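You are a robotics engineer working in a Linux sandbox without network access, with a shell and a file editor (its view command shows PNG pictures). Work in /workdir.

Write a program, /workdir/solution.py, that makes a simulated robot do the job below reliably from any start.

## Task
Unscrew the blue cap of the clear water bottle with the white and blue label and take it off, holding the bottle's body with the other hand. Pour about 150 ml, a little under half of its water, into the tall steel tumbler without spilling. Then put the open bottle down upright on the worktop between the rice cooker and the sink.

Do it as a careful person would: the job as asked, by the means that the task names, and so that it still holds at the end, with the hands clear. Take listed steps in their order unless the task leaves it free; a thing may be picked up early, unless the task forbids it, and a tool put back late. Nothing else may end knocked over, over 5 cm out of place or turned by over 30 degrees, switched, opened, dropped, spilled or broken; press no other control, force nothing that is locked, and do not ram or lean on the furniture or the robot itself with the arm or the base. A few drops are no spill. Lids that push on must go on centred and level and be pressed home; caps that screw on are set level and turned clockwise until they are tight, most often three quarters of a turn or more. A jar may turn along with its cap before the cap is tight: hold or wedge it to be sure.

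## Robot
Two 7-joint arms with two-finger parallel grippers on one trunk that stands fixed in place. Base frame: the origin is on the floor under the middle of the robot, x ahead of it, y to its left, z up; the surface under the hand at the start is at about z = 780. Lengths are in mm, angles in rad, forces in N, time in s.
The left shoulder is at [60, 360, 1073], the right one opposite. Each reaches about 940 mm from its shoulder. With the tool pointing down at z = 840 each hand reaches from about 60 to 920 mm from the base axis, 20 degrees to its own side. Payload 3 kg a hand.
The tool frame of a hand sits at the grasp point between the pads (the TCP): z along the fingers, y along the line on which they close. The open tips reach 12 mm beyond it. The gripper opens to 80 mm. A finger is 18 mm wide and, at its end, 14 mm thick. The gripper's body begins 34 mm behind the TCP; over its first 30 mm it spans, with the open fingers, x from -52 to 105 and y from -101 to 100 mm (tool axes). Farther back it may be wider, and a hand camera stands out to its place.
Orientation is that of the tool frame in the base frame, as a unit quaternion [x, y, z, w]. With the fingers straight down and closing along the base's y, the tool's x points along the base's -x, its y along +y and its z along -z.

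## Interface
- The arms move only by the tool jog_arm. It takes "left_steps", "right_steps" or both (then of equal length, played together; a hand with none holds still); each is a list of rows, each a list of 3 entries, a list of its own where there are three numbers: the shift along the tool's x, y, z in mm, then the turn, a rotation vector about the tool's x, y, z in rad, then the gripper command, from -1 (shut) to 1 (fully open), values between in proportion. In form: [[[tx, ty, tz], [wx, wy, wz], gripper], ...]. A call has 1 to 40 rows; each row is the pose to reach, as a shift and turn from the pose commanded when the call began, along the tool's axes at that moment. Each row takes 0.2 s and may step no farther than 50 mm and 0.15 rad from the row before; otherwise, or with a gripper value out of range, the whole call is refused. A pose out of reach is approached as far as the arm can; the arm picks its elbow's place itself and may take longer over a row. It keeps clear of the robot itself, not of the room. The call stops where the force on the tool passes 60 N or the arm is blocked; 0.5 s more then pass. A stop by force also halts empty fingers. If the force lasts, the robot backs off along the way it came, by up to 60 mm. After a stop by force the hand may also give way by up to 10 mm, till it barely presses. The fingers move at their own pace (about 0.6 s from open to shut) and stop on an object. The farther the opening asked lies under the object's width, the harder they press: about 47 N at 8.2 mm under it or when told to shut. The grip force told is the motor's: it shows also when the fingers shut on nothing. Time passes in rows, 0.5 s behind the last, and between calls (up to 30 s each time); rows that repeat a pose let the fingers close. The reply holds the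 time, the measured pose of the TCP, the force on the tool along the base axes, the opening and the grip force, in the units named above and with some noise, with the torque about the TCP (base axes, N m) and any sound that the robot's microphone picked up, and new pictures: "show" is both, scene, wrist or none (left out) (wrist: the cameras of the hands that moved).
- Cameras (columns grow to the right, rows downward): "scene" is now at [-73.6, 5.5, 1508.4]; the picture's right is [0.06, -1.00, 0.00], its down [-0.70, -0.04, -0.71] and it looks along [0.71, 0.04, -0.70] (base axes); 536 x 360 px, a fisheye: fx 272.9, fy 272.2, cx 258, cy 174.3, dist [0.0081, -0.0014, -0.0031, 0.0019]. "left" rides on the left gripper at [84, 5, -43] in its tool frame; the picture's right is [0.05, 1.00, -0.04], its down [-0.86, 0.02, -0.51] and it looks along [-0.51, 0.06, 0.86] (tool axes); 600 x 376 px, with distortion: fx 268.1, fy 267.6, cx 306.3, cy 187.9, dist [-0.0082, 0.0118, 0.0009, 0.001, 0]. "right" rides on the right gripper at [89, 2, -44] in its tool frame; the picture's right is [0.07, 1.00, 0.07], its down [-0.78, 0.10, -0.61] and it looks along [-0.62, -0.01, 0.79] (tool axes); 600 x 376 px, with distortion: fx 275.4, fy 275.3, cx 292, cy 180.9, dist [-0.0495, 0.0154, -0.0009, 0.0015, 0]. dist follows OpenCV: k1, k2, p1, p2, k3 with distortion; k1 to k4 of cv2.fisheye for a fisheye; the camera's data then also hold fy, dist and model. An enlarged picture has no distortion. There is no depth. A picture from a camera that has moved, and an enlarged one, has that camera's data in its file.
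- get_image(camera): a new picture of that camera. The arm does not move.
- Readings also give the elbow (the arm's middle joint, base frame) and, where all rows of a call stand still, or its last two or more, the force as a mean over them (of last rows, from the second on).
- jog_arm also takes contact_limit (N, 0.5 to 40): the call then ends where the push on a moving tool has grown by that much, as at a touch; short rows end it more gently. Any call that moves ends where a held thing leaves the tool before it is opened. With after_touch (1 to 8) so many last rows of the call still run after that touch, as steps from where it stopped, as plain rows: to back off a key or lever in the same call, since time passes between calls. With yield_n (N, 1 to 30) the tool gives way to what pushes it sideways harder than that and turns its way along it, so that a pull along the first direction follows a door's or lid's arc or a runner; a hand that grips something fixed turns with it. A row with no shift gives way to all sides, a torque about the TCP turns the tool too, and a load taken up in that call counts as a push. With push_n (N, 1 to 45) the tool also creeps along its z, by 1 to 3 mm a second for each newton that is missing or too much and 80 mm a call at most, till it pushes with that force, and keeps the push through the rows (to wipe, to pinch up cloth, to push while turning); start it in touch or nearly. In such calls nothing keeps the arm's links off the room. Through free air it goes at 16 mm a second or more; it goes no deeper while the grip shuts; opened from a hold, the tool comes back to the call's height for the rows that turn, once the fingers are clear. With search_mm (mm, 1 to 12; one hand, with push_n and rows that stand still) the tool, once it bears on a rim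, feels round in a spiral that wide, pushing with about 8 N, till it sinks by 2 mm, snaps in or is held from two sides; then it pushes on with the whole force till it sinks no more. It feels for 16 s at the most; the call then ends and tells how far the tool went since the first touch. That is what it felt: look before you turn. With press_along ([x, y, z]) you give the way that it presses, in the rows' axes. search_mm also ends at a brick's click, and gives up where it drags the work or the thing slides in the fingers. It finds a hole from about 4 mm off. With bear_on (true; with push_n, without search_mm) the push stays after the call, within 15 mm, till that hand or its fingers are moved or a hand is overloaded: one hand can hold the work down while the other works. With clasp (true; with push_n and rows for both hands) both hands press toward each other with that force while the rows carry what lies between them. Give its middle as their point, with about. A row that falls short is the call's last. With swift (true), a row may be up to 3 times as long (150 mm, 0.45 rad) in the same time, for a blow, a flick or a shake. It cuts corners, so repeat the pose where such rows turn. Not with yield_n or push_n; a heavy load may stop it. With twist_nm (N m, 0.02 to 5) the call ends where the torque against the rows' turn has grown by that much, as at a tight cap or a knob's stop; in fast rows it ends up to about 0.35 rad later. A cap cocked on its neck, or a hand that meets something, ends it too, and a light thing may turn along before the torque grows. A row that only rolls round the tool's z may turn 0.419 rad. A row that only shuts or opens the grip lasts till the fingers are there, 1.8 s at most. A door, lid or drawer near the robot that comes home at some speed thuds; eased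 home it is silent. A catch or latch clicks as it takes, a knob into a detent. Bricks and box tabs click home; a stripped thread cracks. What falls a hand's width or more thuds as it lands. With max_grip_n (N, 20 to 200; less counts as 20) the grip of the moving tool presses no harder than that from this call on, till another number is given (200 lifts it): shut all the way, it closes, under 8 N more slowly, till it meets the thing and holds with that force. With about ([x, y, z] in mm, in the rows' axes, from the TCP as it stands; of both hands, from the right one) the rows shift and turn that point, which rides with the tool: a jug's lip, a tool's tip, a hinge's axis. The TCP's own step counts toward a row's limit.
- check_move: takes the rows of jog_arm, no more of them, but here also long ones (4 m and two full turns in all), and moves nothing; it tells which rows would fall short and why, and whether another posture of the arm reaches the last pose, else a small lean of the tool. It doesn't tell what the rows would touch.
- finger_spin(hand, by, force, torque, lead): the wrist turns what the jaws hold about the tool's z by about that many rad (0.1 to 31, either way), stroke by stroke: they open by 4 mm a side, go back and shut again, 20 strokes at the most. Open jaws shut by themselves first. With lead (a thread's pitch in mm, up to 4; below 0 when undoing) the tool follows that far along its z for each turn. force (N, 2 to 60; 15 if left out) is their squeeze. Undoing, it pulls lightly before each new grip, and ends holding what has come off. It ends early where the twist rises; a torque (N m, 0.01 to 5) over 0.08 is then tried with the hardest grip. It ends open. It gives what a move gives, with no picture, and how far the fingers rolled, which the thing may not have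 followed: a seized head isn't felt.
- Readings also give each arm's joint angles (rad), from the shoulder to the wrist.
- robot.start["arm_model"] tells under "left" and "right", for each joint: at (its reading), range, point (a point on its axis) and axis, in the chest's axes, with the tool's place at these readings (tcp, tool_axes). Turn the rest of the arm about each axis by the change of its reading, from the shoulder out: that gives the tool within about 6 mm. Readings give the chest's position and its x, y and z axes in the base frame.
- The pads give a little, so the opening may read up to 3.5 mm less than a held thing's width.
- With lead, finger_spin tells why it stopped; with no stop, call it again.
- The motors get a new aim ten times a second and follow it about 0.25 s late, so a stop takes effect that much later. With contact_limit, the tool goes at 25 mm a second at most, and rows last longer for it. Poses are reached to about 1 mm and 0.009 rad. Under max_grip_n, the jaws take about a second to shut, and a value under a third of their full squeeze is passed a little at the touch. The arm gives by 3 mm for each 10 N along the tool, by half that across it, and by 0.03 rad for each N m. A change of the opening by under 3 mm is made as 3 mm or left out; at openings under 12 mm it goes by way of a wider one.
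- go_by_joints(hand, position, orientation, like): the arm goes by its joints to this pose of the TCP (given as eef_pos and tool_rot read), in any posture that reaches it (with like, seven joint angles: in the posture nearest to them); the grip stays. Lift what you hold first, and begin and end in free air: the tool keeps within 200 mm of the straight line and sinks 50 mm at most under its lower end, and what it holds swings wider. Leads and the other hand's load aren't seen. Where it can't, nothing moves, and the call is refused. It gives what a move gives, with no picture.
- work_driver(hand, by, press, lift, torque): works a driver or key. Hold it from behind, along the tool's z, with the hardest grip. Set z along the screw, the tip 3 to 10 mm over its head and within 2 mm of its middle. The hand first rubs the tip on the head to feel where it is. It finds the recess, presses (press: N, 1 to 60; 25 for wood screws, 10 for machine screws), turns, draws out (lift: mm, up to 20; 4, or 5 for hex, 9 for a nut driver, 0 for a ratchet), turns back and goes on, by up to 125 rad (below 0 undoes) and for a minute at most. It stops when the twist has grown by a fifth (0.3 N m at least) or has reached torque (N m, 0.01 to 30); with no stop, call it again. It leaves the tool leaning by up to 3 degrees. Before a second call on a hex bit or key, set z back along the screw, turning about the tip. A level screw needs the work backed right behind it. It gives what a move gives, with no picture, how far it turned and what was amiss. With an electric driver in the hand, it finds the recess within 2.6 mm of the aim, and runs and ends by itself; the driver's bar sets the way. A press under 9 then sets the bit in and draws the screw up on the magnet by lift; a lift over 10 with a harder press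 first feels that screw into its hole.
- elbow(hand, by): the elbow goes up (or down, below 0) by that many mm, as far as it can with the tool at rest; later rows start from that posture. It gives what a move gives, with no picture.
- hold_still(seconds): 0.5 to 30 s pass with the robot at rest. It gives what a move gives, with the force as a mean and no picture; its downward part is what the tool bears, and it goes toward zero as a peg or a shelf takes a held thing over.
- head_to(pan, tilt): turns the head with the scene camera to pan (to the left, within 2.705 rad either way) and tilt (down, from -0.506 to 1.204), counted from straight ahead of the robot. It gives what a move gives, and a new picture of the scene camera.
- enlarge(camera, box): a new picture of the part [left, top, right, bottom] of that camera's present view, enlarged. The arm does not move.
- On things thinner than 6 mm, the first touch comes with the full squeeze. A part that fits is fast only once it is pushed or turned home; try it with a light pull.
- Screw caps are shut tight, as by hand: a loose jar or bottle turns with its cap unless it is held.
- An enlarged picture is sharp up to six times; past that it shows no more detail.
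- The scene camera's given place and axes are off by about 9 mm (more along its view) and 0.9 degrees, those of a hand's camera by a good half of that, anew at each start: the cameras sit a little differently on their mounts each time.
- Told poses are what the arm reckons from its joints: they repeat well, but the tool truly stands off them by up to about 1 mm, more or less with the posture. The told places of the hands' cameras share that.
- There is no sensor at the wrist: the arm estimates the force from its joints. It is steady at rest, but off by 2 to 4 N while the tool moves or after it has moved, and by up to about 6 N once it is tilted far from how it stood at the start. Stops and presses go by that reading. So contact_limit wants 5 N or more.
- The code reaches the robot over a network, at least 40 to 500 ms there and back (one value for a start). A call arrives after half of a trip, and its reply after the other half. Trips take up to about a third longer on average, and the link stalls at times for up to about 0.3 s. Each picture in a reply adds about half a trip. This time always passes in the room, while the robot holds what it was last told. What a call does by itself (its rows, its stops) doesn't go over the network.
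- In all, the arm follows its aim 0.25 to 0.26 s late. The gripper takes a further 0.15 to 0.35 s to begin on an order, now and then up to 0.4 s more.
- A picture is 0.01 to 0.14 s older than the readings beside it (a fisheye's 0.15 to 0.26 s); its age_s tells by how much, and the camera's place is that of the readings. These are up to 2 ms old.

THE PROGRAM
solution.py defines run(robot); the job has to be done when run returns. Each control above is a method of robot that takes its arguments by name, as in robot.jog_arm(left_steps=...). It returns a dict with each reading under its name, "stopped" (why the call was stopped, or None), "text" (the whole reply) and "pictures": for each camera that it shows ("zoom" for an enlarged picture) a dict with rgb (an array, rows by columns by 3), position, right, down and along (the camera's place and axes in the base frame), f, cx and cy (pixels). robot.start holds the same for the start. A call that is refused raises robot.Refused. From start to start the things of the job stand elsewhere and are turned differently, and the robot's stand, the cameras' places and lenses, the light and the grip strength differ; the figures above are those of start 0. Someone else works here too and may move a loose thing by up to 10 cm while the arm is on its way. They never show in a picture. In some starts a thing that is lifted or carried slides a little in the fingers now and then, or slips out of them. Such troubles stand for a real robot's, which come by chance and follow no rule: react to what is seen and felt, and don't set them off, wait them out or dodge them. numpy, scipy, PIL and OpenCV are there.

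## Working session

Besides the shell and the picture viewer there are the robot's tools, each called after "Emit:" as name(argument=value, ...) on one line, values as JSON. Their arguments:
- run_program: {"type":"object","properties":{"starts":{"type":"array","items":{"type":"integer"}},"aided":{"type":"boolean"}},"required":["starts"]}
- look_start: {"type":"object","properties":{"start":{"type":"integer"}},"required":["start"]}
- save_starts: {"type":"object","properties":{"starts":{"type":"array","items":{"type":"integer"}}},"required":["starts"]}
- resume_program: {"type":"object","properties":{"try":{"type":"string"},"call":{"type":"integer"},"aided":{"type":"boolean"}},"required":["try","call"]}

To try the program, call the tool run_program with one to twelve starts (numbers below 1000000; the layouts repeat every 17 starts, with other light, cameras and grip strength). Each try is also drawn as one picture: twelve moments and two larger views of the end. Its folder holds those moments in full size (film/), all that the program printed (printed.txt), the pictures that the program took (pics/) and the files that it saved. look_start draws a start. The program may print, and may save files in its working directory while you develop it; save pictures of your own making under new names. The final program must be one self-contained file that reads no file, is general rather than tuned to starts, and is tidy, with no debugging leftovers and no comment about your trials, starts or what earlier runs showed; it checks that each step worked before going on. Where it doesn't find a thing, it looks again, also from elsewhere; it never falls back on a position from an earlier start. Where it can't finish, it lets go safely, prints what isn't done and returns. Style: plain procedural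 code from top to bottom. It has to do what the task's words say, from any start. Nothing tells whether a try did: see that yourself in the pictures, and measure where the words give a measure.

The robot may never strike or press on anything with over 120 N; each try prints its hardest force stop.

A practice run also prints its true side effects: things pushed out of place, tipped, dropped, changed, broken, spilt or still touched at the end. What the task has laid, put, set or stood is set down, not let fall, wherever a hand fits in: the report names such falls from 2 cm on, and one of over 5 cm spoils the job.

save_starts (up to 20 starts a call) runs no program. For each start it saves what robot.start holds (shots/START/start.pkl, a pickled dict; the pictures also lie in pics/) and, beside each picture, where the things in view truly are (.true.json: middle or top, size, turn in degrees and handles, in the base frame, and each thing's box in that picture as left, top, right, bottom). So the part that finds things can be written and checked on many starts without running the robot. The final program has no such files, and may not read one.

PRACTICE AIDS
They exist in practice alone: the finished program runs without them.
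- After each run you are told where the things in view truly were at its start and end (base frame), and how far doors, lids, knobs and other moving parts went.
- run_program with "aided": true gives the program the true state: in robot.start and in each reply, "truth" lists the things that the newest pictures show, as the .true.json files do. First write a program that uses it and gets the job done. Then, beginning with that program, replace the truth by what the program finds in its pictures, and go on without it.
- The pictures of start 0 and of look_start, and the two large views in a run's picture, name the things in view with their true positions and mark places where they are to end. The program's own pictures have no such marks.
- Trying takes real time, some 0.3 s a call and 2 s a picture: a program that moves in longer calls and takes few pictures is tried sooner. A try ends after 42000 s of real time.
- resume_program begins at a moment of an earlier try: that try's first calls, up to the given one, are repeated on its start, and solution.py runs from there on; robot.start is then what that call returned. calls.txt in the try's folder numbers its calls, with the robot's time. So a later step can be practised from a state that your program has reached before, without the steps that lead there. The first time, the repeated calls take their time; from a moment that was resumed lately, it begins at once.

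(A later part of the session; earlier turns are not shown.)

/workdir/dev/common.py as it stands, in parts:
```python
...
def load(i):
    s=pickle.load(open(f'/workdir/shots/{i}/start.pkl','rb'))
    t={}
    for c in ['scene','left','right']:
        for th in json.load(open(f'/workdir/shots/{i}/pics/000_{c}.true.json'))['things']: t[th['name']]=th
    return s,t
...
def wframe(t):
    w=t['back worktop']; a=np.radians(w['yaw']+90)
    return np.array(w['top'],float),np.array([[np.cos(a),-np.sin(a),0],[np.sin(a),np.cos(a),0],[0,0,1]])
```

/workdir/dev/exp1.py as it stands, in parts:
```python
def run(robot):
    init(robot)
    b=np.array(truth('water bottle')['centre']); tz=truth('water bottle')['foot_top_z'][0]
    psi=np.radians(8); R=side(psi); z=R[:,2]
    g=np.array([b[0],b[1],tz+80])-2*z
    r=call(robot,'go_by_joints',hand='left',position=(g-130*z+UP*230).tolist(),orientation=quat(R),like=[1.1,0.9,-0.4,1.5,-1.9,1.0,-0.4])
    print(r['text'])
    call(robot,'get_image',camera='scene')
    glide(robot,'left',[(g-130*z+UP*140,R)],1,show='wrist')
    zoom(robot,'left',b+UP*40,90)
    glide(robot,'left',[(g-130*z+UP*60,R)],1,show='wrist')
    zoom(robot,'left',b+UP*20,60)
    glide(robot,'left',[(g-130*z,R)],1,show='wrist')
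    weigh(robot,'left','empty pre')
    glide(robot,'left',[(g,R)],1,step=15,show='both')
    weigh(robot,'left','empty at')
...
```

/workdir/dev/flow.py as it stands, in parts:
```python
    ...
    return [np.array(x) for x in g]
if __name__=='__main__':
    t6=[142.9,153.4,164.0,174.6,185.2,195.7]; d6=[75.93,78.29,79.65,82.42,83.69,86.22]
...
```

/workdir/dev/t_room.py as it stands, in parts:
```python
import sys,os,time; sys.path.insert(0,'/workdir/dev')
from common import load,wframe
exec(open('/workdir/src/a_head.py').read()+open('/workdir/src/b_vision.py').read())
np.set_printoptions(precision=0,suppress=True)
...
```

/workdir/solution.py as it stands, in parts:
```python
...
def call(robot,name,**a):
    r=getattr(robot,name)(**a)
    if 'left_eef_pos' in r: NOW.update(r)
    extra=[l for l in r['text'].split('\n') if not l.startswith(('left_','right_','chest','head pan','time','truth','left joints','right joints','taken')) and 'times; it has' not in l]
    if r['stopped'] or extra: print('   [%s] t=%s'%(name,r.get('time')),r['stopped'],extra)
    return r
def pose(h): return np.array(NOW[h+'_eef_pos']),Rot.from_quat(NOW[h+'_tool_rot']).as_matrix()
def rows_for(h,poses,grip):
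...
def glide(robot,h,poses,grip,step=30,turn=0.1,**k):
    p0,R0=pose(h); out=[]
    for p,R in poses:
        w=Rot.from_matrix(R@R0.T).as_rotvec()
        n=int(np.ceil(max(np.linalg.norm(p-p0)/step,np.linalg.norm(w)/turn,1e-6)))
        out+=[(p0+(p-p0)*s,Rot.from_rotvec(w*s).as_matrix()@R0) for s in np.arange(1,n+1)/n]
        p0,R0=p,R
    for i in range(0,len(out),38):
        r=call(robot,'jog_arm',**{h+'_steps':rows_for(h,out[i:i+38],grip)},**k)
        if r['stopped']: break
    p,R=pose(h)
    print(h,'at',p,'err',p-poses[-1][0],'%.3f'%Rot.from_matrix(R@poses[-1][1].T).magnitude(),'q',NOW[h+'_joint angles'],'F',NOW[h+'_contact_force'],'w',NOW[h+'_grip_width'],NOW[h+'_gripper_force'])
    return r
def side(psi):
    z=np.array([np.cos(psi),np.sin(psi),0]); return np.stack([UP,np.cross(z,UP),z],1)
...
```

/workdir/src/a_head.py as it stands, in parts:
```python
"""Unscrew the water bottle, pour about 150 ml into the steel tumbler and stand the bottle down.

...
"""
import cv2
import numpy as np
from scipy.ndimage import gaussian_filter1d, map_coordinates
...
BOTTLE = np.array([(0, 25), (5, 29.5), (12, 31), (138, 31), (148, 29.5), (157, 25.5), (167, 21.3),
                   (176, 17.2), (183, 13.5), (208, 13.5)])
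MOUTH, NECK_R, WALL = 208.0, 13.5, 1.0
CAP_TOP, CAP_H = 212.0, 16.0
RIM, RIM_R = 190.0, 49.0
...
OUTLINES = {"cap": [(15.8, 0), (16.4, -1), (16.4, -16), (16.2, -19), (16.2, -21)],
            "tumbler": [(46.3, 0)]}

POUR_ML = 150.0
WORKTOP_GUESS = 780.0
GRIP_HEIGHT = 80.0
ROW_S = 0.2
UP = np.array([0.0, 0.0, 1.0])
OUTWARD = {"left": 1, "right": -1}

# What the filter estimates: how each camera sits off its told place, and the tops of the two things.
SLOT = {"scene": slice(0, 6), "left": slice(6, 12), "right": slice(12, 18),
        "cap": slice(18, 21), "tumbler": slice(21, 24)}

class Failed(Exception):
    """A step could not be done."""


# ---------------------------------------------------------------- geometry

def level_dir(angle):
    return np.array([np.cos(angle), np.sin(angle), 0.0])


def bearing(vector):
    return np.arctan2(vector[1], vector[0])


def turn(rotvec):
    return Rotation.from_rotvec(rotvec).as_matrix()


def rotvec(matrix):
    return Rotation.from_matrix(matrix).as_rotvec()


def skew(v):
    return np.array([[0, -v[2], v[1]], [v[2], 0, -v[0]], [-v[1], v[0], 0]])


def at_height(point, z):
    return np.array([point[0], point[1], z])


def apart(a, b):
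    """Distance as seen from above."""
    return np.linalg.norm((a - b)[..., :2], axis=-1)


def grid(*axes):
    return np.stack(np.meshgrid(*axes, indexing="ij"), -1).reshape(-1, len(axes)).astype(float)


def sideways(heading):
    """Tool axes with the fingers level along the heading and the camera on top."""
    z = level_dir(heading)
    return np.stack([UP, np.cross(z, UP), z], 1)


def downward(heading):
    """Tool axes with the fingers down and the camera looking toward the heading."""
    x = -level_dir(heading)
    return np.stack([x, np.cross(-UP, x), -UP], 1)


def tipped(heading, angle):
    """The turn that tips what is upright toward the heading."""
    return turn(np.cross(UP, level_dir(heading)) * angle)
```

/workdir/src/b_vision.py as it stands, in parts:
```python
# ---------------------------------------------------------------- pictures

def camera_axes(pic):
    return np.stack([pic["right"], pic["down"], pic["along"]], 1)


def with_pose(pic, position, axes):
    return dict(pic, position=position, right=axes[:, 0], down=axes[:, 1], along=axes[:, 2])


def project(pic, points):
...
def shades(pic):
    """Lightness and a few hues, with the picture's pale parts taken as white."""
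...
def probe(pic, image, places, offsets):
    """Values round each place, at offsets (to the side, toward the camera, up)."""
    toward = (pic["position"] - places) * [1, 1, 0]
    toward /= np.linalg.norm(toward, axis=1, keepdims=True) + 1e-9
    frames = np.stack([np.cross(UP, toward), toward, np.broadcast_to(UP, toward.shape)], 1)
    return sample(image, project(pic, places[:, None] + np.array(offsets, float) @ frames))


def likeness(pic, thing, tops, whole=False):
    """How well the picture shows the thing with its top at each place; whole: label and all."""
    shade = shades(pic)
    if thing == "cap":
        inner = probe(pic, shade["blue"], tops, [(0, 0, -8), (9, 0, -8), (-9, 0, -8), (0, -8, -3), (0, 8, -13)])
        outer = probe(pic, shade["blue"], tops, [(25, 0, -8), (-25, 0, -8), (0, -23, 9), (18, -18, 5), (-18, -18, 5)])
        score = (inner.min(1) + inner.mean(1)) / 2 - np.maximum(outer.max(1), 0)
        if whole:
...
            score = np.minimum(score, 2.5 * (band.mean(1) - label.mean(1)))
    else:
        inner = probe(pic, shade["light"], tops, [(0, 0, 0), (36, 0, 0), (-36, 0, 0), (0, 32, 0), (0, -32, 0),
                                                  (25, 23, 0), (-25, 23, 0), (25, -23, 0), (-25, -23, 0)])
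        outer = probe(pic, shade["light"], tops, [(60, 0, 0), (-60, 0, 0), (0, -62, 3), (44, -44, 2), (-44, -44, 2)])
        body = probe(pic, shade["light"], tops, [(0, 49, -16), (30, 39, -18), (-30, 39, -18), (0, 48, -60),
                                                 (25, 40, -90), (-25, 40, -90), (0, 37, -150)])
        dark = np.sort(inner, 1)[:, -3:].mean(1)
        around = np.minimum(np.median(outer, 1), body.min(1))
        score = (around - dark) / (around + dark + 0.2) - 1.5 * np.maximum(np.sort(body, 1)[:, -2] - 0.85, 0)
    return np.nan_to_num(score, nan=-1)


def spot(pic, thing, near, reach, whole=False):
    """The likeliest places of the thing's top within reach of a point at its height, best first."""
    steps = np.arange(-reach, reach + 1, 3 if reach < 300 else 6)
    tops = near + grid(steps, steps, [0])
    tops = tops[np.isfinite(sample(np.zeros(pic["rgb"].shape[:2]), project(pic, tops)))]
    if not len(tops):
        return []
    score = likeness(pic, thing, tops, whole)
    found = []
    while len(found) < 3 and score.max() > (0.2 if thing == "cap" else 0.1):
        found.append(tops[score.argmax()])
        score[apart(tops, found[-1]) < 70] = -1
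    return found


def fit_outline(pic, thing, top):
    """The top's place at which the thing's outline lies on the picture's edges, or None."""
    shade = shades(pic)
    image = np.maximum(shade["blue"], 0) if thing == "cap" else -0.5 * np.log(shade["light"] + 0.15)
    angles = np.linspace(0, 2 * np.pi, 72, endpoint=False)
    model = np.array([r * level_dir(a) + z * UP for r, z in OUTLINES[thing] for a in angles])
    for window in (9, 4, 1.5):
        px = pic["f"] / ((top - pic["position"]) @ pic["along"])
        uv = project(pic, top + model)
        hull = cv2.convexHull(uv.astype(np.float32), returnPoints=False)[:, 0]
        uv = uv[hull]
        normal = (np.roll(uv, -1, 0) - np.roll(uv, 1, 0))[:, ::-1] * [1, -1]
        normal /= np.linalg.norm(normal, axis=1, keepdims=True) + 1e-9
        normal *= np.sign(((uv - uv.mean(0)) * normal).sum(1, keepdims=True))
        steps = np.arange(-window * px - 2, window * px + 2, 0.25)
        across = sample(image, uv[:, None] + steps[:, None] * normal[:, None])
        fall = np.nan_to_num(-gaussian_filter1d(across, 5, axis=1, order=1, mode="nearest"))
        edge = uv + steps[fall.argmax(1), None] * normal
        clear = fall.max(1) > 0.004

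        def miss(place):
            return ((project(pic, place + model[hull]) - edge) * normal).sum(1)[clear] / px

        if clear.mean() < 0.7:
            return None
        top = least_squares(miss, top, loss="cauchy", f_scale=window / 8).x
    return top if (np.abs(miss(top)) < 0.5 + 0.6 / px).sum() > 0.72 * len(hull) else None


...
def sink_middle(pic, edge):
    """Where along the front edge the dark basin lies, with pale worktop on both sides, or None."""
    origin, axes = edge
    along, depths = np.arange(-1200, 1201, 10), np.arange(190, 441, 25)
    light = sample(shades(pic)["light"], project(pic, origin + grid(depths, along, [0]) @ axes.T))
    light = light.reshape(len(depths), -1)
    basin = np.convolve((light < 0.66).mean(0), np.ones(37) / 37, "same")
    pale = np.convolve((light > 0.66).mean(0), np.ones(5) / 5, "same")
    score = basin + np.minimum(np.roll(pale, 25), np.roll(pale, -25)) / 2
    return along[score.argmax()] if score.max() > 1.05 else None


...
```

```bash
cd /workdir; python3 - <<'E'
s=open('src/b_vision.py').read()
s=s.replace("""    return along[score.argmax()] if score.max() > 1.05 else None
""","""    best = np.argmax(score - np.abs(along) / 1500)
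    return along[best] if score[best] > 1.05 else None
""")
s=s.replace("""        if whole:
            band = probe(pic, shade["blue"], tops, [(0, 31, -168), (18, 25, -168), (-18, 25, -168)])
            label = probe(pic, shade["blue"], tops, [(0, 31, -112), (18, 25, -112), (-18, 25, -112)])
            score = np.minimum(score, 2.5 * (band.mean(1) - label.mean(1)))
    else:
""","""        if whole:
            band = probe(pic, shade["blue"], tops, [(0, 31, -168), (18, 25, -168), (-18, 25, -168)])
            label = probe(pic, shade["blue"], tops, [(0, 31, -112), (18, 25, -112), (-18, 25, -112)])
            score = np.minimum(score, 2.5 * (band.mean(1) - label.mean(1)))
    elif thing == "ring":
        inner = probe(pic, shade["blue"], tops, circle(15, -20.5, 12))
        outer = probe(pic, shade["blue"], tops, np.vstack([circle(27, -20.5, 8), [(0, 0, -20.5)]]))
        score = 1.5 * (inner.mean(1) - np.maximum(outer.max(1), 0))
    else:
""")
s=s.replace("""(0.2 if thing == "cap" else 0.1)""","""(0.18 if thing == "cap" else 0.1)""")
s=s.replace("""3 if reach < 300 else 6)""","""2 if reach < 300 else 6)""")
s=s.replace("""    image = np.maximum(shade["blue"], 0) if thing == "cap" else -0.5 * np.log(shade["light"] + 0.15)
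    angles = np.linspace(0, 2 * np.pi, 72, endpoint=False)
    model = np.array([r * level_dir(a) + z * UP for r, z in OUTLINES[thing] for a in angles])
""","""    image = -0.5 * np.log(shade["light"] + 0.15) if thing == "tumbler" else np.maximum(shade["blue"], 0)
    model = np.vstack([circle(r, z, 72) for r, z in OUTLINES[thing]]) @ lean.T
""")
s=s.replace("def fit_outline(pic, thing, top):","def fit_outline(pic, thing, top, lean):")
open('src/b_vision.py','w').write(s)
s=open('src/a_head.py').read()
s=s.replace('''def sideways(heading):''','''def circle(radius, height, count):
    return np.array([radius * level_dir(a) + height * UP for a in np.arange(count) * 2 * np.pi / count])


def sideways(heading):''')
s=s.replace('''            "tumbler": [(46.3, 0)]}''','''            "ring": [(16.2, -19), (16.2, -22)],
            "tumbler": [(46.3, 0)]}''')
s=s.replace('''"cap": slice(18, 21), "tumbler"''','''"cap": slice(18, 21), "ring": slice(18, 21), "tumbler"''')
s=s.replace("import cv2\n","from types import SimpleNamespace\n\nimport cv2\n")
s=s.replace('''    """A step could not be done."""
''','''    """A step could not be done."""


class Slipped(Exception):
    """What a hand held has left its fingers."""
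''')
s=s.replace('''OUTWARD = {"left": 1, "right": -1}
''','''UPRIGHT = np.eye(3)
OUTWARD = {"left": 1, "right": -1}
''')
open('src/a_head.py','w').write(s)
E
cat > src/c_water.py <<'E'


# ---------------------------------------------------------------- the water

def across_circles(pic, image, centres, radius, rise):
    """Values along the far side of level circles, that much above each centre."""
    angles = np.radians(np.arange(-88, 89, 4))
    offsets = np.stack([radius * np.sin(angles), -radius * np.cos(angles), np.full(len(angles), rise)], 1)
    return probe(pic, image, np.atleast_2d(centres), offsets)


def best_centre(score, centres):
    best = minimize(lambda c: -score(c)[0], centres[0], method="Nelder-Mead",
                    options={"initial_simplex": centres[score(centres).argmax()] + np.eye(4, 3), "xatol": 0.05})
    return best.x, -best.fun


def water_line(pic, foot):
    """From the holder's camera: a point on the bottle's axis, its height in the bottle and the water's.

    The point is the middle of the label's orange line or, where water covers that, of the water's
    surface; then the heights are None. Gives None if no bottle stands near that foot.
    """
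    shade = shades(pic)

    def step(image, centres, radius, below, above):
        return np.nan_to_num(across_circles(pic, image, centres, radius, below)
                             - across_circles(pic, image, centres, radius, above))

    def orange(centres):
        return np.minimum(step(shade["blue"], centres, 31, -2, 0), -step(shade["blue"], centres, 31, 0, 2.5)).mean(1)

    def surface(centres):
        return np.minimum(step(shade["blue"], centres, 30, -1.2, 1.2), 0.12).mean(1)

    shifts = np.arange(-10, 11, 2)
    line, line_score = best_centre(orange, foot + grid(shifts, shifts, ORANGE_LINE + np.arange(-25, 9)))
    water, water_score = best_centre(surface, foot + grid(shifts, shifts, np.arange(100, 146, 1.5)))
    print("   water_line", (line - foot).round(1), round(line_score, 3), (water - foot).round(1), round(water_score, 3))  # DEV
    if line_score < 0.06:
        return (water, None, None) if water_score > 0.04 else None
    depths = np.arange(3, 85, 0.25)
    shine = np.median(step(shade["light"], line - depths[:, None] * UP, 30, -0.8, 0.8), axis=1)
    print("   depth", depths[shine.argmax()], shine.max().round(3), np.sort(shine[np.abs(depths - depths[shine.argmax()]) > 4])[-1].round(3))  # DEV
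    return line, ORANGE_LINE, ORANGE_LINE - depths[shine.argmax()]


def volume(tilt, head):
    """What the tilted bottle holds with the water's surface that high above its lip."""
    heights = np.arange(1.5, MOUTH)
    radii = np.interp(heights, *BOTTLE.T) - WALL
    chord = (np.asarray(head)[..., None] + (MOUTH - heights) * np.cos(tilt)) / np.sin(tilt) - radii[-1]
    c = np.clip(chord / radii, -1, 1)
    return (radii ** 2 * (np.pi - np.arccos(c) + c * np.sqrt(1 - c * c))).sum(-1) / 1000


def content(level):
    """What the upright bottle holds at that level."""
    return volume(0.02, level - MOUTH)


def outflow(ml, tilts):
    """What runs out while the bottle passes through these tilts, one a row."""
    heads = np.arange(-8, 30, 2.0)
    left = ml
    for tilt in tilts:
        head = np.interp(left, volume(tilt, heads), heads)
        left -= ROW_S * FLOW_GAIN * max(head + FLOW_HEAD, 0) ** FLOW_POWER
    return ml - left


def pouring_tilts(ml, wanted):
    """Tilts, one a row, that let that much run out in a steady stream and then cut it off."""
    first = brentq(lambda tilt: volume(tilt, 0) - ml, 0.5, 1.7)
    rows = int(np.clip(12 + wanted / 9, 16, 29))

    def tilts(last):
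        return np.r_[first + np.radians([-6, -4, -2, -0.5]), np.linspace(first + 0.015, last, rows - 4), [last] * 4,
                     np.linspace(last, first - np.radians(10), 8)[1:]]

    return tilts(brentq(lambda last: outflow(ml, tilts(last)) - wanted, first, 1.75, xtol=1e-3))
E
cat > src/d_arms.py <<'E'


# ---------------------------------------------------------------- rehearsing moves

def arm_of(start, hand):
    model = start["arm_model"][hand]
    chest, axes = np.array(start["chest position"]), np.array(start["chest axes"])
    pivots = np.array(model["axis"]) @ axes
    low, high = np.array(model["range"]).T
    low[3] = STRAIGHT_ELBOW
    return SimpleNamespace(at=np.array(model["at"]), low=low, high=high,
                           points=chest + np.array(model["point"]) @ axes,
                           pivots=pivots / np.linalg.norm(pivots, axis=1, keepdims=True),
                           tcp=chest + np.array(model["tcp"]) @ axes,
                           axes=turn(rotvec((np.array(model["tool_axes"]) @ axes).T)))


def forward(arm, postures):
    """For each posture: the TCP, the tool's axes, and each joint's place and axis."""
    spin, shift, points, pivots = np.tile(UPRIGHT, (len(postures), 1, 1)), 0, [], []
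    for point, pivot, angles in zip(arm.points, arm.pivots, (postures - arm.at).T):
        points.append(spin @ point + shift)
        pivots.append(spin @ pivot)
        spin = spin @ turn(angles[:, None] * pivot)
        shift = points[-1] - spin @ point
    return spin @ arm.tcp + shift, spin @ arm.axes, np.stack(points, 1), np.stack(pivots, 1)


def follow(arm, postures, places, axes, rounds):
    """The postures that the least joint motion leads to, and the room left in their tightest joint."""
    for _ in range(rounds):
        tcp, tool, points, pivots = forward(arm, postures)
        miss = np.hstack([(places - tcp) / 300, rotvec(axes @ tool.swapaxes(1, 2))])
        rates = np.concatenate([np.cross(pivots, tcp[:, None] - points) / 300, pivots], 2)
        change = (rates @ np.linalg.solve(rates.swapaxes(1, 2) @ rates + 2e-3 * np.eye(6), miss[..., None]))[..., 0]
        change *= 0.4 / np.maximum(np.abs(change).max(1, keepdims=True), 0.4)
        postures = np.clip(postures + change, arm.low, arm.high)
    room = np.minimum(postures - arm.low, arm.high - postures).min(1)
    return postures, room - 10 * np.linalg.norm(miss, axis=1)


def balls(arm, postures):
    """Centres and radii of balls that cover the hand and the forearm."""
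    tcp, tool, points, pivots = forward(arm, postures)
    hand = tcp[:, None] + HAND_BALLS[:, :3] @ tool.swapaxes(1, 2)
    wrist, elbow = points[:, 5], points[:, 3]
    forearm = [wrist + side * pivots[:, 5] for side in (-45, 45)] + [wrist + (elbow - wrist) * k / 3 for k in (1, 2, 3)]
    return np.concatenate([hand, np.stack(forearm, 1)], 1), np.r_[HAND_BALLS[:, 3], 58, 58, 70, 70, 85]


def clearance(job, hand, postures):
    """How far the arm stays from the worktop, the tumbler, the other arm and what lines the wall."""
    other = "left" if hand == "right" else "right"
    centres, radii = balls(job.arms[hand], postures)
    others, other_radii = balls(job.arms[other], posture(job, other)[None])
    rim = top_of(job, "tumbler")
    height = centres[..., 2] - rim[2] + RIM
    depth = (centres - job.edge[0]) @ job.edge[1][:, 0]
    gaps = [height,
            np.hypot(np.maximum(apart(centres, rim) - RIM_R, 0), np.maximum(height - RIM, 0)),
            np.maximum(FREE_DEPTH - depth, height - BACK_ROW_HEIGHT) / 4 + radii * 0.75 + 18,
            (np.linalg.norm(centres[:, :, None] - others[0], axis=-1) - other_radii).min(2) - 20]
    return (np.min(gaps, axis=0) - radii).min(1)


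def rehearse(job, hand, routes, postures=None):
    """For each route (poses in a row): how easily the arm follows it (above 0 if it can), and its last posture."""
    arm = job.arms[hand]
    if postures is None:
        postures = np.tile(posture(job, hand), (len(routes), 1))
    ease = np.full(len(routes), 0.5)
    for stop in zip(*routes):
        places, axes = forward(arm, postures)[:2]
        shift = np.array([p for p, _ in stop]) - places
        swing = rotvec(np.array([a for _, a in stop]) @ axes.swapaxes(1, 2))
        count = 1 + int(max(np.linalg.norm(shift, axis=1).max() / 60, np.linalg.norm(swing, axis=1).max() / 0.25))
        for part in np.arange(1, count + 1) / count:
            postures, room = follow(arm, postures, places + part * shift, turn(part * swing) @ axes, 3)
            ease = np.min([ease, room, clearance(job, hand, postures) / 50], axis=0)
    return ease, postures


def choose(job, hand, purpose, options, route_of, costs):
    """The option whose route the arm follows best, costs counted."""
    ease = rehearse(job, hand, [route_of(*option) for option in options])[0]
    best = np.argmax(ease - costs - 10 * (ease <= 0))
    print("   choose", purpose, options[best].round(2), "ease %.2f best %.2f" % (ease[best], ease.max()))  # DEV
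    job.log.append((purpose, ease[best], options[best]))  # DEV
    if ease[best] <= 0:
        raise Failed(f"the {hand} arm has no way to {purpose}")
    return options[best]


# ---------------------------------------------------------------- moving

def act(job, control, **args):
    reply = getattr(job.robot, control)(**args)
    job.now.update(reply)
    for hand, width in job.held.items():
        if width and job.now[f"{hand}_grip_width"] < width - 10:
            job.held[hand] = None
            raise Slipped(hand)
    return reply


def pose(job, hand):
    return np.array(job.now[f"{hand}_eef_pos"]), Rotation.from_quat(job.now[f"{hand}_tool_rot"]).as_matrix()


def posture(job, hand):
    return np.array(job.now[f"{hand}_joint angles"])


def shifted(tool_pose, by):
    return tool_pose[0] + by, tool_pose[1]


def glide(job, hand, route, step=40, swing=0.13, **limits):
    """Moves straight from pose to pose, a row at least for each. Gives why it stopped early, or None."""
    (place, axes), poses = pose(job, hand), []
    for next_place, next_axes in route:
        shift, spin = next_place - place, rotvec(next_axes @ axes.T)
        count = 1 + int(max(np.linalg.norm(shift) / step, np.linalg.norm(spin) / swing))
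        poses += [(place + part * shift, turn(part * spin) @ axes) for part in np.arange(1, count + 1) / count]
        place, axes = next_place, next_axes
    for first in range(0, len(poses), 40):
        place, axes = pose(job, hand)
        rows = [[((p - place) @ axes).tolist(), rotvec(axes.T @ a).tolist(), job.grip[hand]]
                for p, a in poses[first:first + 40]]
        stopped = act(job, "jog_arm", **{f"{hand}_steps": rows}, **limits)["stopped"]
        if stopped:
            return stopped
    return None


def reach(job, hand, route, **pace):
    """Glides, and makes sure that the hand got there."""
    stopped = glide(job, hand, route, **pace)
    place, axes = pose(job, hand)
    if stopped or np.linalg.norm(place - route[-1][0]) > 6 or np.linalg.norm(rotvec(axes.T @ route[-1][1])) > 0.05:
        raise Failed(f"the {hand} hand did not get where it should ({stopped or 'out of reach'})")


def roll(job, hand, angle):
    """Turns the hand about its own axis."""
    count = 1 + int(abs(angle) / 0.35)
    rows = [[[0, 0, 0], [0, 0, angle * k / count], job.grip[hand]] for k in range(1, count + 1)]
    act(job, "jog_arm", **{f"{hand}_steps": rows})


def set_grip(job, hand, command, **limits):
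    job.grip[hand], job.held[hand] = command, None
    return act(job, "jog_arm", **{f"{hand}_steps": [[[0, 0, 0], [0, 0, 0], command]] * 2}, **limits)[f"{hand}_grip_width"]


def touch_down(job, hand, down):
    """From just above the pose, lowers what the hand holds till the worktop bears it."""
    for limit in (6, 9, 12):
        if not glide(job, hand, [shifted(down, -15 * UP)], step=2.5, contact_limit=limit):
            break
        if abs(pose(job, hand)[0][2] - down[0][2]) < 6:
            return
    raise Failed("the worktop was not felt where it was seen")
E
cat > src/e_look.py <<'E'


# ---------------------------------------------------------------- keeping track of the things

def top_of(job, thing):
    return job.beliefs[0][1][SLOT[thing]].copy()


def foot_of_bottle(job):
    return top_of(job, "cap") - CAP_TOP * UP


def corrected(job, camera, pic):
    shift, twist = job.beliefs[0][1][SLOT[camera]].reshape(2, 3)
    return with_pose(pic, pic["position"] + camera_axes(pic) @ shift, camera_axes(pic) @ turn(twist))


def picture(job, camera):
    return corrected(job, camera, act(job, "get_image", camera=camera)["pictures"][camera])


def close_up(job, camera, pic, point, radius):
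    middle, half = project(pic, point), 1.15 * pic["f"] * radius / ((point - pic["position"]) @ pic["along"])
    size = np.array(pic["rgb"].shape[1::-1])
    box = np.r_[np.clip(middle - half, 0, size - 16), np.clip(middle + half, 16, size)]
    return corrected(job, camera, act(job, "enlarge", camera=camera, box=box.astype(int).tolist())["pictures"]["zoom"])


def weigh_in(job, camera, pic, thing, top):
    """A Kalman step for each belief, twice: as if the thing had stayed, and as if it had been moved."""
    ray = top - pic["position"]
    seen = np.zeros((3, 24))
    seen[:, SLOT[camera]] = np.hstack([-camera_axes(pic), skew(ray) @ camera_axes(pic)])
    told = top + seen @ job.beliefs[0][1]
    seen[:, SLOT[thing]] = np.eye(3)
    noise = (0.7 + np.linalg.norm(ray) / 600) ** 2 * np.eye(3) + RANGE_ERROR[thing] ** 2 * np.outer(ray, ray)
    beliefs = []
    for odds, mean, spread in job.beliefs:
        for doubt, moved in ((0, 0), (3, 60)):
            wider = spread.copy()
            wider[SLOT[thing], SLOT[thing]] += np.diag([moved ** 2, moved ** 2, 0])
            miss, scatter = told - seen @ mean, seen @ wider @ seen.T + noise
            gain = wider @ seen.T @ np.linalg.inv(scatter)
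            surprise = (miss @ np.linalg.solve(scatter, miss) + np.linalg.slogdet(scatter)[1]) / 2
            beliefs.append((odds - doubt - surprise, mean + gain @ miss, wider - gain @ scatter @ gain.T))
    job.beliefs = sorted(beliefs, key=lambda belief: -belief[0])[:12]


def expect_bottle(job, top, error):
    """Tells the filter where the hand has brought the bottle's top."""
    for _, mean, spread in job.beliefs:
        mean[SLOT["cap"]] = top
        spread[SLOT["cap"]] = spread[:, SLOT["cap"]] = 0
        spread[SLOT["cap"], SLOT["cap"]] = np.diag([error ** 2, error ** 2, 4])


def look(job, camera, thing, lean=UPRIGHT):
    """Looks for the thing round where it is expected. Gives its top as now believed, or None if not seen."""
    pic = picture(job, camera)
    unknown = job.beliefs[0][2][SLOT[thing], SLOT[thing]][0, 0] > 300 ** 2
    for guess in spot(pic, thing, top_of(job, thing), 950 if unknown else 150, whole=unknown):
        zoom = close_up(job, camera, pic, guess - 8 * UP, 80 if thing == "tumbler" else 48)
        top = fit_outline(zoom, thing, guess, lean)
        report(job, camera, thing, guess, top)  # DEV
        if top is not None and np.linalg.norm(top - guess) < 18 + 0.08 * np.linalg.norm(guess - pic["position"]):
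            weigh_in(job, camera, pic, thing, top)
            report(job, "   ->", thing, guess, top_of(job, thing))  # DEV
            return top_of(job, thing)
    print("   look", camera, thing, "not seen")  # DEV
    return None


def vantage_points(job):
    """Names one camera after another, turning free wrists and the head in between."""
    yield from ("scene", "left", "right")
    for hand in OUTWARD:
        if not job.held[hand] and pose(job, hand)[1][2, 2] < -0.7:
            for angle in (-0.8, 1.6, -0.8):
                roll(job, hand, OUTWARD[hand] * angle)
                yield hand
    for pan in (0, 0.7, -0.7):
        act(job, "head_to", pan=pan, tilt=0.65)
        yield "scene"


def search(job, name, finder):
    for camera in vantage_points(job):
        found = finder(camera)
        if found is not None:
            return found
    raise Failed(f"the {name} was not found")


def watch(job, target):
    """Brings the helper high up on its own side, with its camera on the target."""
    hand, shoulder = job.helper, job.arms[job.helper].points[0]

    def route(aside, short):
        way = level_dir(bearing(target - shoulder) + OUTWARD[hand] * aside)
        place = at_height(shoulder + way * (min(apart(target, shoulder), 780) - short), job.edge[0][2] + 400)
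        heading = bearing(target - place)
        lean = np.clip(np.arctan2(apart(target, place) + 80, place[2] + 40 - target[2]) - 0.7, 0, 0.6)
        here, axes = pose(job, hand)
        return [(at_height(here, max(here[2], place[2] - 90)), axes), (place, tipped(heading, -lean) @ downward(heading))]

    options = grid([0.4, 0.55, 0.7], [110, 180, 250])
    glide(job, hand, route(*choose(job, hand, "watch", options, route, options @ [0.5, 0.0005])))
E
cat > src/f_job.py <<'E'


# ---------------------------------------------------------------- the steps

def begin(robot):
    spread = np.diag(np.r_[[7] * 3, [0.013] * 3, ([3.5] * 3 + [0.007] * 3) * 2, [1000, 1000, 0.5] * 2] ** 2)
    spread[np.ix_([20, 23], [20, 23])] += 12 ** 2
    mean = np.r_[np.zeros(18), 600, 0, WORKTOP_GUESS + CAP_TOP, 600, 0, WORKTOP_GUESS + RIM]
    return SimpleNamespace(robot=robot, now=dict(robot.start), beliefs=[(0, mean, spread)],
                           arms={hand: arm_of(robot.start, hand) for hand in OUTWARD},
                           grip=dict.fromkeys(OUTWARD, 1), held=dict.fromkeys(OUTWARD),
                           log=[],  # DEV
                           holder="left", helper="right", mark="cap", full=None, level=None, standing=False)


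def survey(job):
    """Finds the bottle, the tumbler, the worktop's edge, the sink and the rice cooker, and shares out the work."""
    search(job, "bottle", lambda camera: look(job, camera, "cap"))
    rim = search(job, "tumbler", lambda camera: look(job, camera, "tumbler"))
    for hand in OUTWARD:
        look(job, hand, "cap")
        look(job, hand, "tumbler")
    job.edge = search(job, "worktop's edge", lambda camera: front_edge(picture(job, camera), foot_of_bottle(job)))
    sink = search(job, "sink", lambda camera: sink_middle(picture(job, camera), job.edge))
    cooker = search(job, "rice cooker", lambda camera: cooker_middle(picture(job, camera), job.edge, sink))
    job.between = (sink - np.sign(sink) * SINK_HALF, cooker + np.sign(sink) * COOKER_HALF)
    job.holder, job.helper = sorted(OUTWARD, key=lambda hand: apart(rim, job.arms[hand].points[0]))


def on_worktop(job, depth, along):
    """The point that far behind the front edge and that far along it."""
    return at_height(job.edge[0] + job.edge[1] @ [depth, along, 0], top_of(job, "tumbler")[2] - RIM)


def size_up(job):
    """Views the bottle from above and from two sides, which also shows how the camera sits."""
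    cap = top_of(job, "cap")
    hand = job.helper if apart(cap, job.arms[job.helper].points[0]) < DOWN_REACH + 60 else job.holder
    shoulder = job.arms[hand].points[0]
    heading = bearing(cap - shoulder)
    above = at_height(shoulder + level_dir(heading) * min(apart(cap, shoulder) - 20, DOWN_REACH - 20), cap[2] + 110)
    glide(job, hand, [(above, downward(heading - OUTWARD[hand] * 0.5))])
    for angle in (-1.4, 1.9):
        look(job, hand, "cap")
        look(job, hand, "tumbler")
        roll(job, hand, OUTWARD[hand] * angle)
    look(job, hand, "cap")
    look(job, hand, "tumbler")


def approach(foot, heading):
    """The holder's poses on its way to the bottle: high up, for a last look, before the body and round it."""
    axes = sideways(heading)
    return [(foot + height * UP - back * axes[:, 2], axes)
            for back, height in ((150, 350), (85, 200), (75, GRIP_HEIGHT), (2.5, GRIP_HEIGHT))]


def swing_in(job):
    """Brings the holder's tool level above the worktop, in a posture that leaves its joints room."""
    hand, arm, foot = job.holder, job.arms[job.holder], foot_of_bottle(job)
    ahead = bearing(foot - arm.points[0])
    options = grid(np.arange(0.3, 1.3, 0.15), [0.2, 0.5, 0.8])
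    routes = [approach(foot, ahead + OUTWARD[hand] * outward)[::-1] for outward, _ in options]
    seeds = np.array([[inward - OUTWARD[hand] * ahead, *ELBOW_INWARD] for _, inward in options])
    grasps = follow(arm, seeds, np.array([r[0][0] for r in routes]), np.array([r[0][1] for r in routes]), 25)[0]
    ease, postures = rehearse(job, hand, routes, grasps)
    best = np.argmax(ease - np.abs(options - [0.75, 0.5]) @ [0.15, 0.1])
    print("   swing_in", options[best], ease[best].round(2), ease.max().round(2), grasps[best].round(2))  # DEV
    job.log.append(("swing", ease[best], options[best]))  # DEV
    if ease[best] <= 0:
        raise Failed("the bottle is out of reach")
    place, axes = routes[best][-1]
    act(job, "go_by_joints", hand=hand, position=place.tolist(),
        orientation=Rotation.from_matrix(axes).as_quat().tolist(), like=postures[best].tolist())


def take_bottle(job):
    """Grips the bottle's body from the side, starting over whenever it is not where it was last seen."""
    hand = job.holder
    watch(job, top_of(job, "cap"))
    if pose(job, hand)[1][2, 0] < 0.7:
        swing_in(job)
    for _ in range(5):
        if all([look(job, camera, job.mark) is None for camera in (job.helper, hand)]):
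            search(job, "bottle", lambda camera: look(job, camera, job.mark))
        look(job, job.helper, "tumbler")
        look(job, hand, "tumbler")
        foot, heading = foot_of_bottle(job), bearing(pose(job, hand)[1][:, 2])
        turns = grid(np.arange(-0.6, 0.61, 0.15))
        heading += choose(job, hand, "grip the bottle", turns, lambda by: approach(foot, heading + by),
                          0.15 * np.abs(turns[:, 0]))[0]
        high, near, before, round_it = approach(foot, heading)
        reach(job, hand, [high, near])
        if look(job, hand, job.mark) is not None and apart(foot_of_bottle(job), foot) < 20:
            foot = foot_of_bottle(job)
            high, near, before, round_it = approach(foot, heading)
            reach(job, hand, [before])
            look(job, job.helper, job.mark)
            if apart(foot_of_bottle(job), foot) < 5:
                reach(job, hand, [round_it], step=15)
                if close_on_bottle(job, foot):
                    return
                reach(job, hand, [before], step=25)
        reach(job, hand, [high])
    raise Failed("the bottle could not be gripped")


def close_on_bottle(job, foot):
    """Shuts the holder if the bottle is between its fingers, and notes the water's level. Tells if it holds."""
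    hand = job.holder
    seen = water_line(picture(job, hand), foot)
    if seen is None or apart(seen[0], foot) > 7:
        return False
    width = set_grip(job, hand, -1, max_grip_n=BOTTLE_GRIP_N)
    seen = water_line(picture(job, hand), foot)
    if seen is None or abs(width - 2 * BOTTLE[:, 1].max()) > 7:
        set_grip(job, hand, 1)
        return False
    point, _, level = seen
    place, axes = pose(job, hand)
    job.held[hand], job.standing = width, False
    job.level = level or point[2] - foot[2]
    job.full = job.full or content(job.level)
    job.pinch = (at_height(point, place[2]) - place) @ axes
    job.foot, job.swivel = (at_height(point, foot[2]) - place) @ axes, 0.0
    print("   held", job.pinch.round(1), job.foot.round(1), "level %.1f ml %.0f" % (job.level, job.full))  # DEV
    return True


def gauge(job):
    """Measures how the upright bottle now sits in the fingers, and its water's level."""
    place, axes = pose(job, job.holder)
    for _ in range(3):
        seen = water_line(picture(job, job.holder), place + axes @ job.foot)
        if seen is not None:
            point, height, level = seen
            job.level = level or job.level
            point = (point - place) @ axes
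            job.swivel = np.arctan2(point[2] - job.pinch[2], max(point[0], 35))
            job.foot = point - (height or job.level) * np.array([np.cos(job.swivel), 0, np.sin(job.swivel)])
            print("   gauge", job.foot.round(1), "swivel %.1f level %.1f poured %.0f" % (np.degrees(job.swivel), job.level, poured(job)))  # DEV
            return
        act(job, "hold_still", seconds=1)
    raise Failed("the water in the bottle cannot be seen")


def poured(job):
    return job.full - content(job.level) if job.full else 0


def carrying(job, foot, heading, lean=UPRIGHT):
    """The holder's pose that brings the bottle's foot there."""
    axes = lean @ sideways(heading) @ turn([0, job.swivel, 0])
    return foot - axes @ job.foot, axes


def present(job):
    """Holds the bottle where the helper reaches its cap, leaning toward it if need be. Gives that lean."""
    place, axes = pose(job, job.holder)
    start, heading = place + axes @ job.foot, bearing(axes[:, 2])
    shoulder = job.arms[job.helper].points[0]
    toward, beyond = bearing(shoulder - start), apart(shoulder, start) - DOWN_REACH
    lean = UPRIGHT
    if beyond > 0:
        inward = job.edge[1][:, 0]
        way = np.clip(((start - job.edge[0]) @ inward - FRONT_STRIP) / max(-level_dir(toward) @ inward, 0.1), 0, beyond)
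        angle = (beyond - way) / 400
        foot, lean = start + way * level_dir(toward), tipped(toward, angle)

        def route(by):
            return [(place + 15 * UP, axes), carrying(job, foot + 15 * UP, heading + by),
                    carrying(job, foot + (5 + 30 * angle) * UP, heading + by, lean)]

        turns = grid(np.arange(-0.6, 0.61, 0.15))
        reach(job, job.holder, route(*choose(job, job.holder, "bring the bottle nearer", turns, route,
                                             0.15 * np.abs(turns[:, 0]))), step=18, swing=0.06)
    place, axes = pose(job, job.holder)
    expect_bottle(job, place + axes @ job.foot + lean @ UP * CAP_TOP, 3)
    return lean


def unscrew(job):
    """Twists the cap off with the helper and lifts it clear of the neck."""
    hand = job.helper
    lean = present(job)
    top, axis = top_of(job, "cap"), lean @ UP
    heading = bearing(top - job.arms[hand].points[0])
    for _ in range(3):
        reach(job, hand, [(top + 75 * axis, lean @ downward(heading - OUTWARD[hand] * 0.9))])
        first = look(job, hand, "cap", lean)
        roll(job, hand, -OUTWARD[hand] * 1.8)
        if look(job, hand, "cap", lean) is None and first is None:
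            continue
        top, axes = top_of(job, "cap"), lean @ downward(heading + OUTWARD[hand] * 0.9)
        job.grip[hand] = 0.3
        reach(job, hand, [(top + 25 * axis, axes), (top + 8 * axis, axes), (top - axis, axes)], step=18)
        for _ in range(2):
            reply = act(job, "finger_spin", hand=hand, by=-12, force=25, torque=2.0, lead=-3)
            if "come off" in reply["text"]:
                break
        else:
            continue
        job.grip[hand] = -1
        reach(job, hand, [shifted(pose(job, hand), 20 * axis), shifted(pose(job, hand), 75 * axis)], step=15, max_grip_n=25)
        width = job.now[f"{hand}_grip_width"]
        if width > 25 or look(job, hand, "cap", lean) is None:
            job.mark, job.held[hand] = "ring", width if width > 25 else None
            return
        set_grip(job, hand, 1)
        unwind(job, hand)
    raise Failed("the cap did not come off")


def unwind(job, hand):
    """Turns the hand's last joint back to its zero."""
    _, tool, _, pivots = forward(job.arms[hand], posture(job, hand)[None])
    roll(job, hand, -posture(job, hand)[6] * np.sign(pivots[0, 6] @ tool[0, :, 2]))


def lay_cap(job):
    """Sets the cap down near the worktop's front edge, on the helper's side."""
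    hand, shoulder = job.helper, job.arms[job.helper].points[0]
    unwind(job, hand)
    place, axes = pose(job, hand)
    along = (top_of(job, "cap") - job.edge[0]) @ job.edge[1][:, 1]

    def route(aside, lean, outward):
        spot_ = on_worktop(job, FRONT_STRIP, along + OUTWARD[hand] * aside)
        heading = bearing(spot_ - shoulder)
        down = spot_ + (CAP_H - 1 + 16 * lean) * UP, tipped(heading, -lean) @ downward(heading + OUTWARD[hand] * outward)
        return [(at_height(spot_, place[2] - 30), down[1]), shifted(down, 45 * UP), shifted(down, 10 * UP), down]

    options = grid(np.arange(170, 330, 25), [0, 0.15, 0.3], [-1.2, -0.6, 0])
    *way, down = route(*choose(job, hand, "set the cap down", options, route, np.abs(options) @ [0.002, 0.7, 0.03]))
    reach(job, hand, way)
    touch_down(job, hand, down)
    job.cap_place = down[0]
    set_grip(job, hand, 0.3)
    reach(job, hand, way[1:2], step=20)
    job.grip[hand] = 1


def tilted(job, rim, heading, toward, tilt):
    """The holder's pose for that tilt of the bottle: the steeper, the nearer its lip is to the rim."""
    back, height = (np.interp(np.degrees(tilt), LIP_PATH[:, 0], LIP_PATH[:, k]) for k in (1, 2))
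    lean = tipped(toward, tilt)
    lip = rim - back * level_dir(toward) + height * UP
    return carrying(job, lip - lean @ (MOUTH * UP + NECK_R * level_dir(toward)), heading, lean)


def see_tumbler(job):
    rim = look(job, job.helper, "tumbler")
    return search(job, "tumbler", lambda camera: look(job, camera, "tumbler")) if rim is None else rim


def pour(job):
    """Pours till the level in the bottle shows that enough is in the tumbler."""
    hand = job.holder
    watch(job, top_of(job, "tumbler"))
    for _ in range(6):
        rim = see_tumbler(job)
        place, axes = pose(job, hand)
        lifted = carrying(job, at_height(place + axes @ job.foot, rim[2] + 20), bearing(axes[:, 2]))
        ahead = bearing(rim - job.arms[hand].points[0])

        def poses(outward, inward, tilts):
            heading = ahead + OUTWARD[hand] * outward
            return [tilted(job, rim, heading, heading - OUTWARD[hand] * inward, tilt) for tilt in tilts]

        options = grid(np.arange(0, 1.3, 0.15), np.radians(np.arange(15, 91, 15)))
        way = choose(job, hand, "pour", options, lambda *way: [lifted] + poses(*way, np.radians(LIP_PATH[:, 0])),
                     np.abs(options - [0.7, 1.5]) @ [0.1, 0.2])
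        reach(job, hand, [lifted] + poses(*way, [0]), step=30, swing=0.1)
        gauge(job)
        if apart(see_tumbler(job), rim) > 10:
            continue
        reach(job, hand, poses(*way, np.radians([25, 50])), swing=0.1)
        if apart(see_tumbler(job), rim) < 10:
            rim = top_of(job, "tumbler")
            tilts = pouring_tilts(content(job.level), POUR_ML - poured(job))
            print("   tilts", np.degrees(tilts).round(1))  # DEV
            if DRY: job.full += 150; tilts = np.radians([50, 50])  # DEV
            reach(job, hand, poses(*way, np.linspace(np.radians(50), tilts[0] - 0.04, 6)[1:]))
            reach(job, hand, poses(*way, tilts))
        reach(job, hand, poses(*way, np.radians([50, 25, 10, 3, 0])), swing=0.1)
        gauge(job)
        if poured(job) > POUR_ML - POUR_SLACK:
            return
    raise Failed("too little water ran out")


def stand_bottle(job):
    """Stands the bottle on the worktop between the sink and the rice cooker, and checks it from above."""
    hand = job.holder
    see_tumbler(job)
    ends = np.array(job.between)

    def route(depth, aside, outward):
        foot = on_worktop(job, depth, ends.mean() + aside * np.ptp(ends))
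        heading = bearing(foot - job.arms[hand].points[0]) + OUTWARD[hand] * outward
        down = carrying(job, foot, heading)
        return [shifted(down, height * UP) for height in (RIM + 20, 45, 10, 0)] + approach(foot, heading)[2:0:-1]

    options = grid([110, 150, 190, 230], np.arange(-0.3, 0.31, 0.1), [0.3, 0.6, 0.9, 1.2])
    feet = np.array([on_worktop(job, depth, ends.mean() + aside * np.ptp(ends)) for depth, aside, _ in options])
    options = options[(apart(feet, top_of(job, "tumbler")) > 130) & (apart(feet, job.cap_place) > 90)]
    *way, down, before, near = route(*choose(job, hand, "stand the bottle down", options, route,
                                             np.abs(options - [170, 0, 0.7]) @ [0.001, 0.8, 0.1]))
    reach(job, hand, way, step=30, swing=0.1)
    touch_down(job, hand, down)
    place, axes = pose(job, hand)
    foot = at_height(place + axes @ job.foot, feet[0, 2])
    set_grip(job, hand, 1)
    reach(job, hand, [before], step=15)
    reach(job, hand, [near, shifted(near, 60 * UP - 50 * near[1][:, 2])])
    expect_bottle(job, foot + CAP_TOP * UP, 5)
    if look(job, hand, "ring") is None:
        search(job, "standing bottle", lambda camera: look(job, camera, "ring"))
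    job.standing = apart(foot_of_bottle(job), foot) < 40


def run(robot):
    job = begin(robot)
    survey(job)
    size_up(job)
    take_bottle(job)
    unscrew(job)
    lay_cap(job)
    pour(job)
    stand_bottle(job)
    print("standing", job.standing, "poured", poured(job))
    return job
E
python3 - <<'E'
s=open('/workdir/src/a_head.py').read()
s=s.replace('''POUR_ML = 150.0
''','''RANGE_ERROR = {"cap": 0.025, "ring": 0.025, "tumbler": 0.012}
ORANGE_LINE = 119.0

# The stream, in ml/s: FLOW_GAIN * (the surface's height above the lip + FLOW_HEAD) ** FLOW_POWER.
FLOW_GAIN, FLOW_HEAD, FLOW_POWER = 0.00275, 4.2, 3.45

# The lip's way to the tumbler: (tilt in degrees, distance short of its middle, height above its rim).
LIP_PATH = np.array([(0, 190, 228), (25, 125, 190), (50, 62, 112), (62, 34, 64), (70, 21, 35), (75, 16, 23), (88, 16, 14)])

# Balls that cover a hand: (x, y, z in tool axes, radius).
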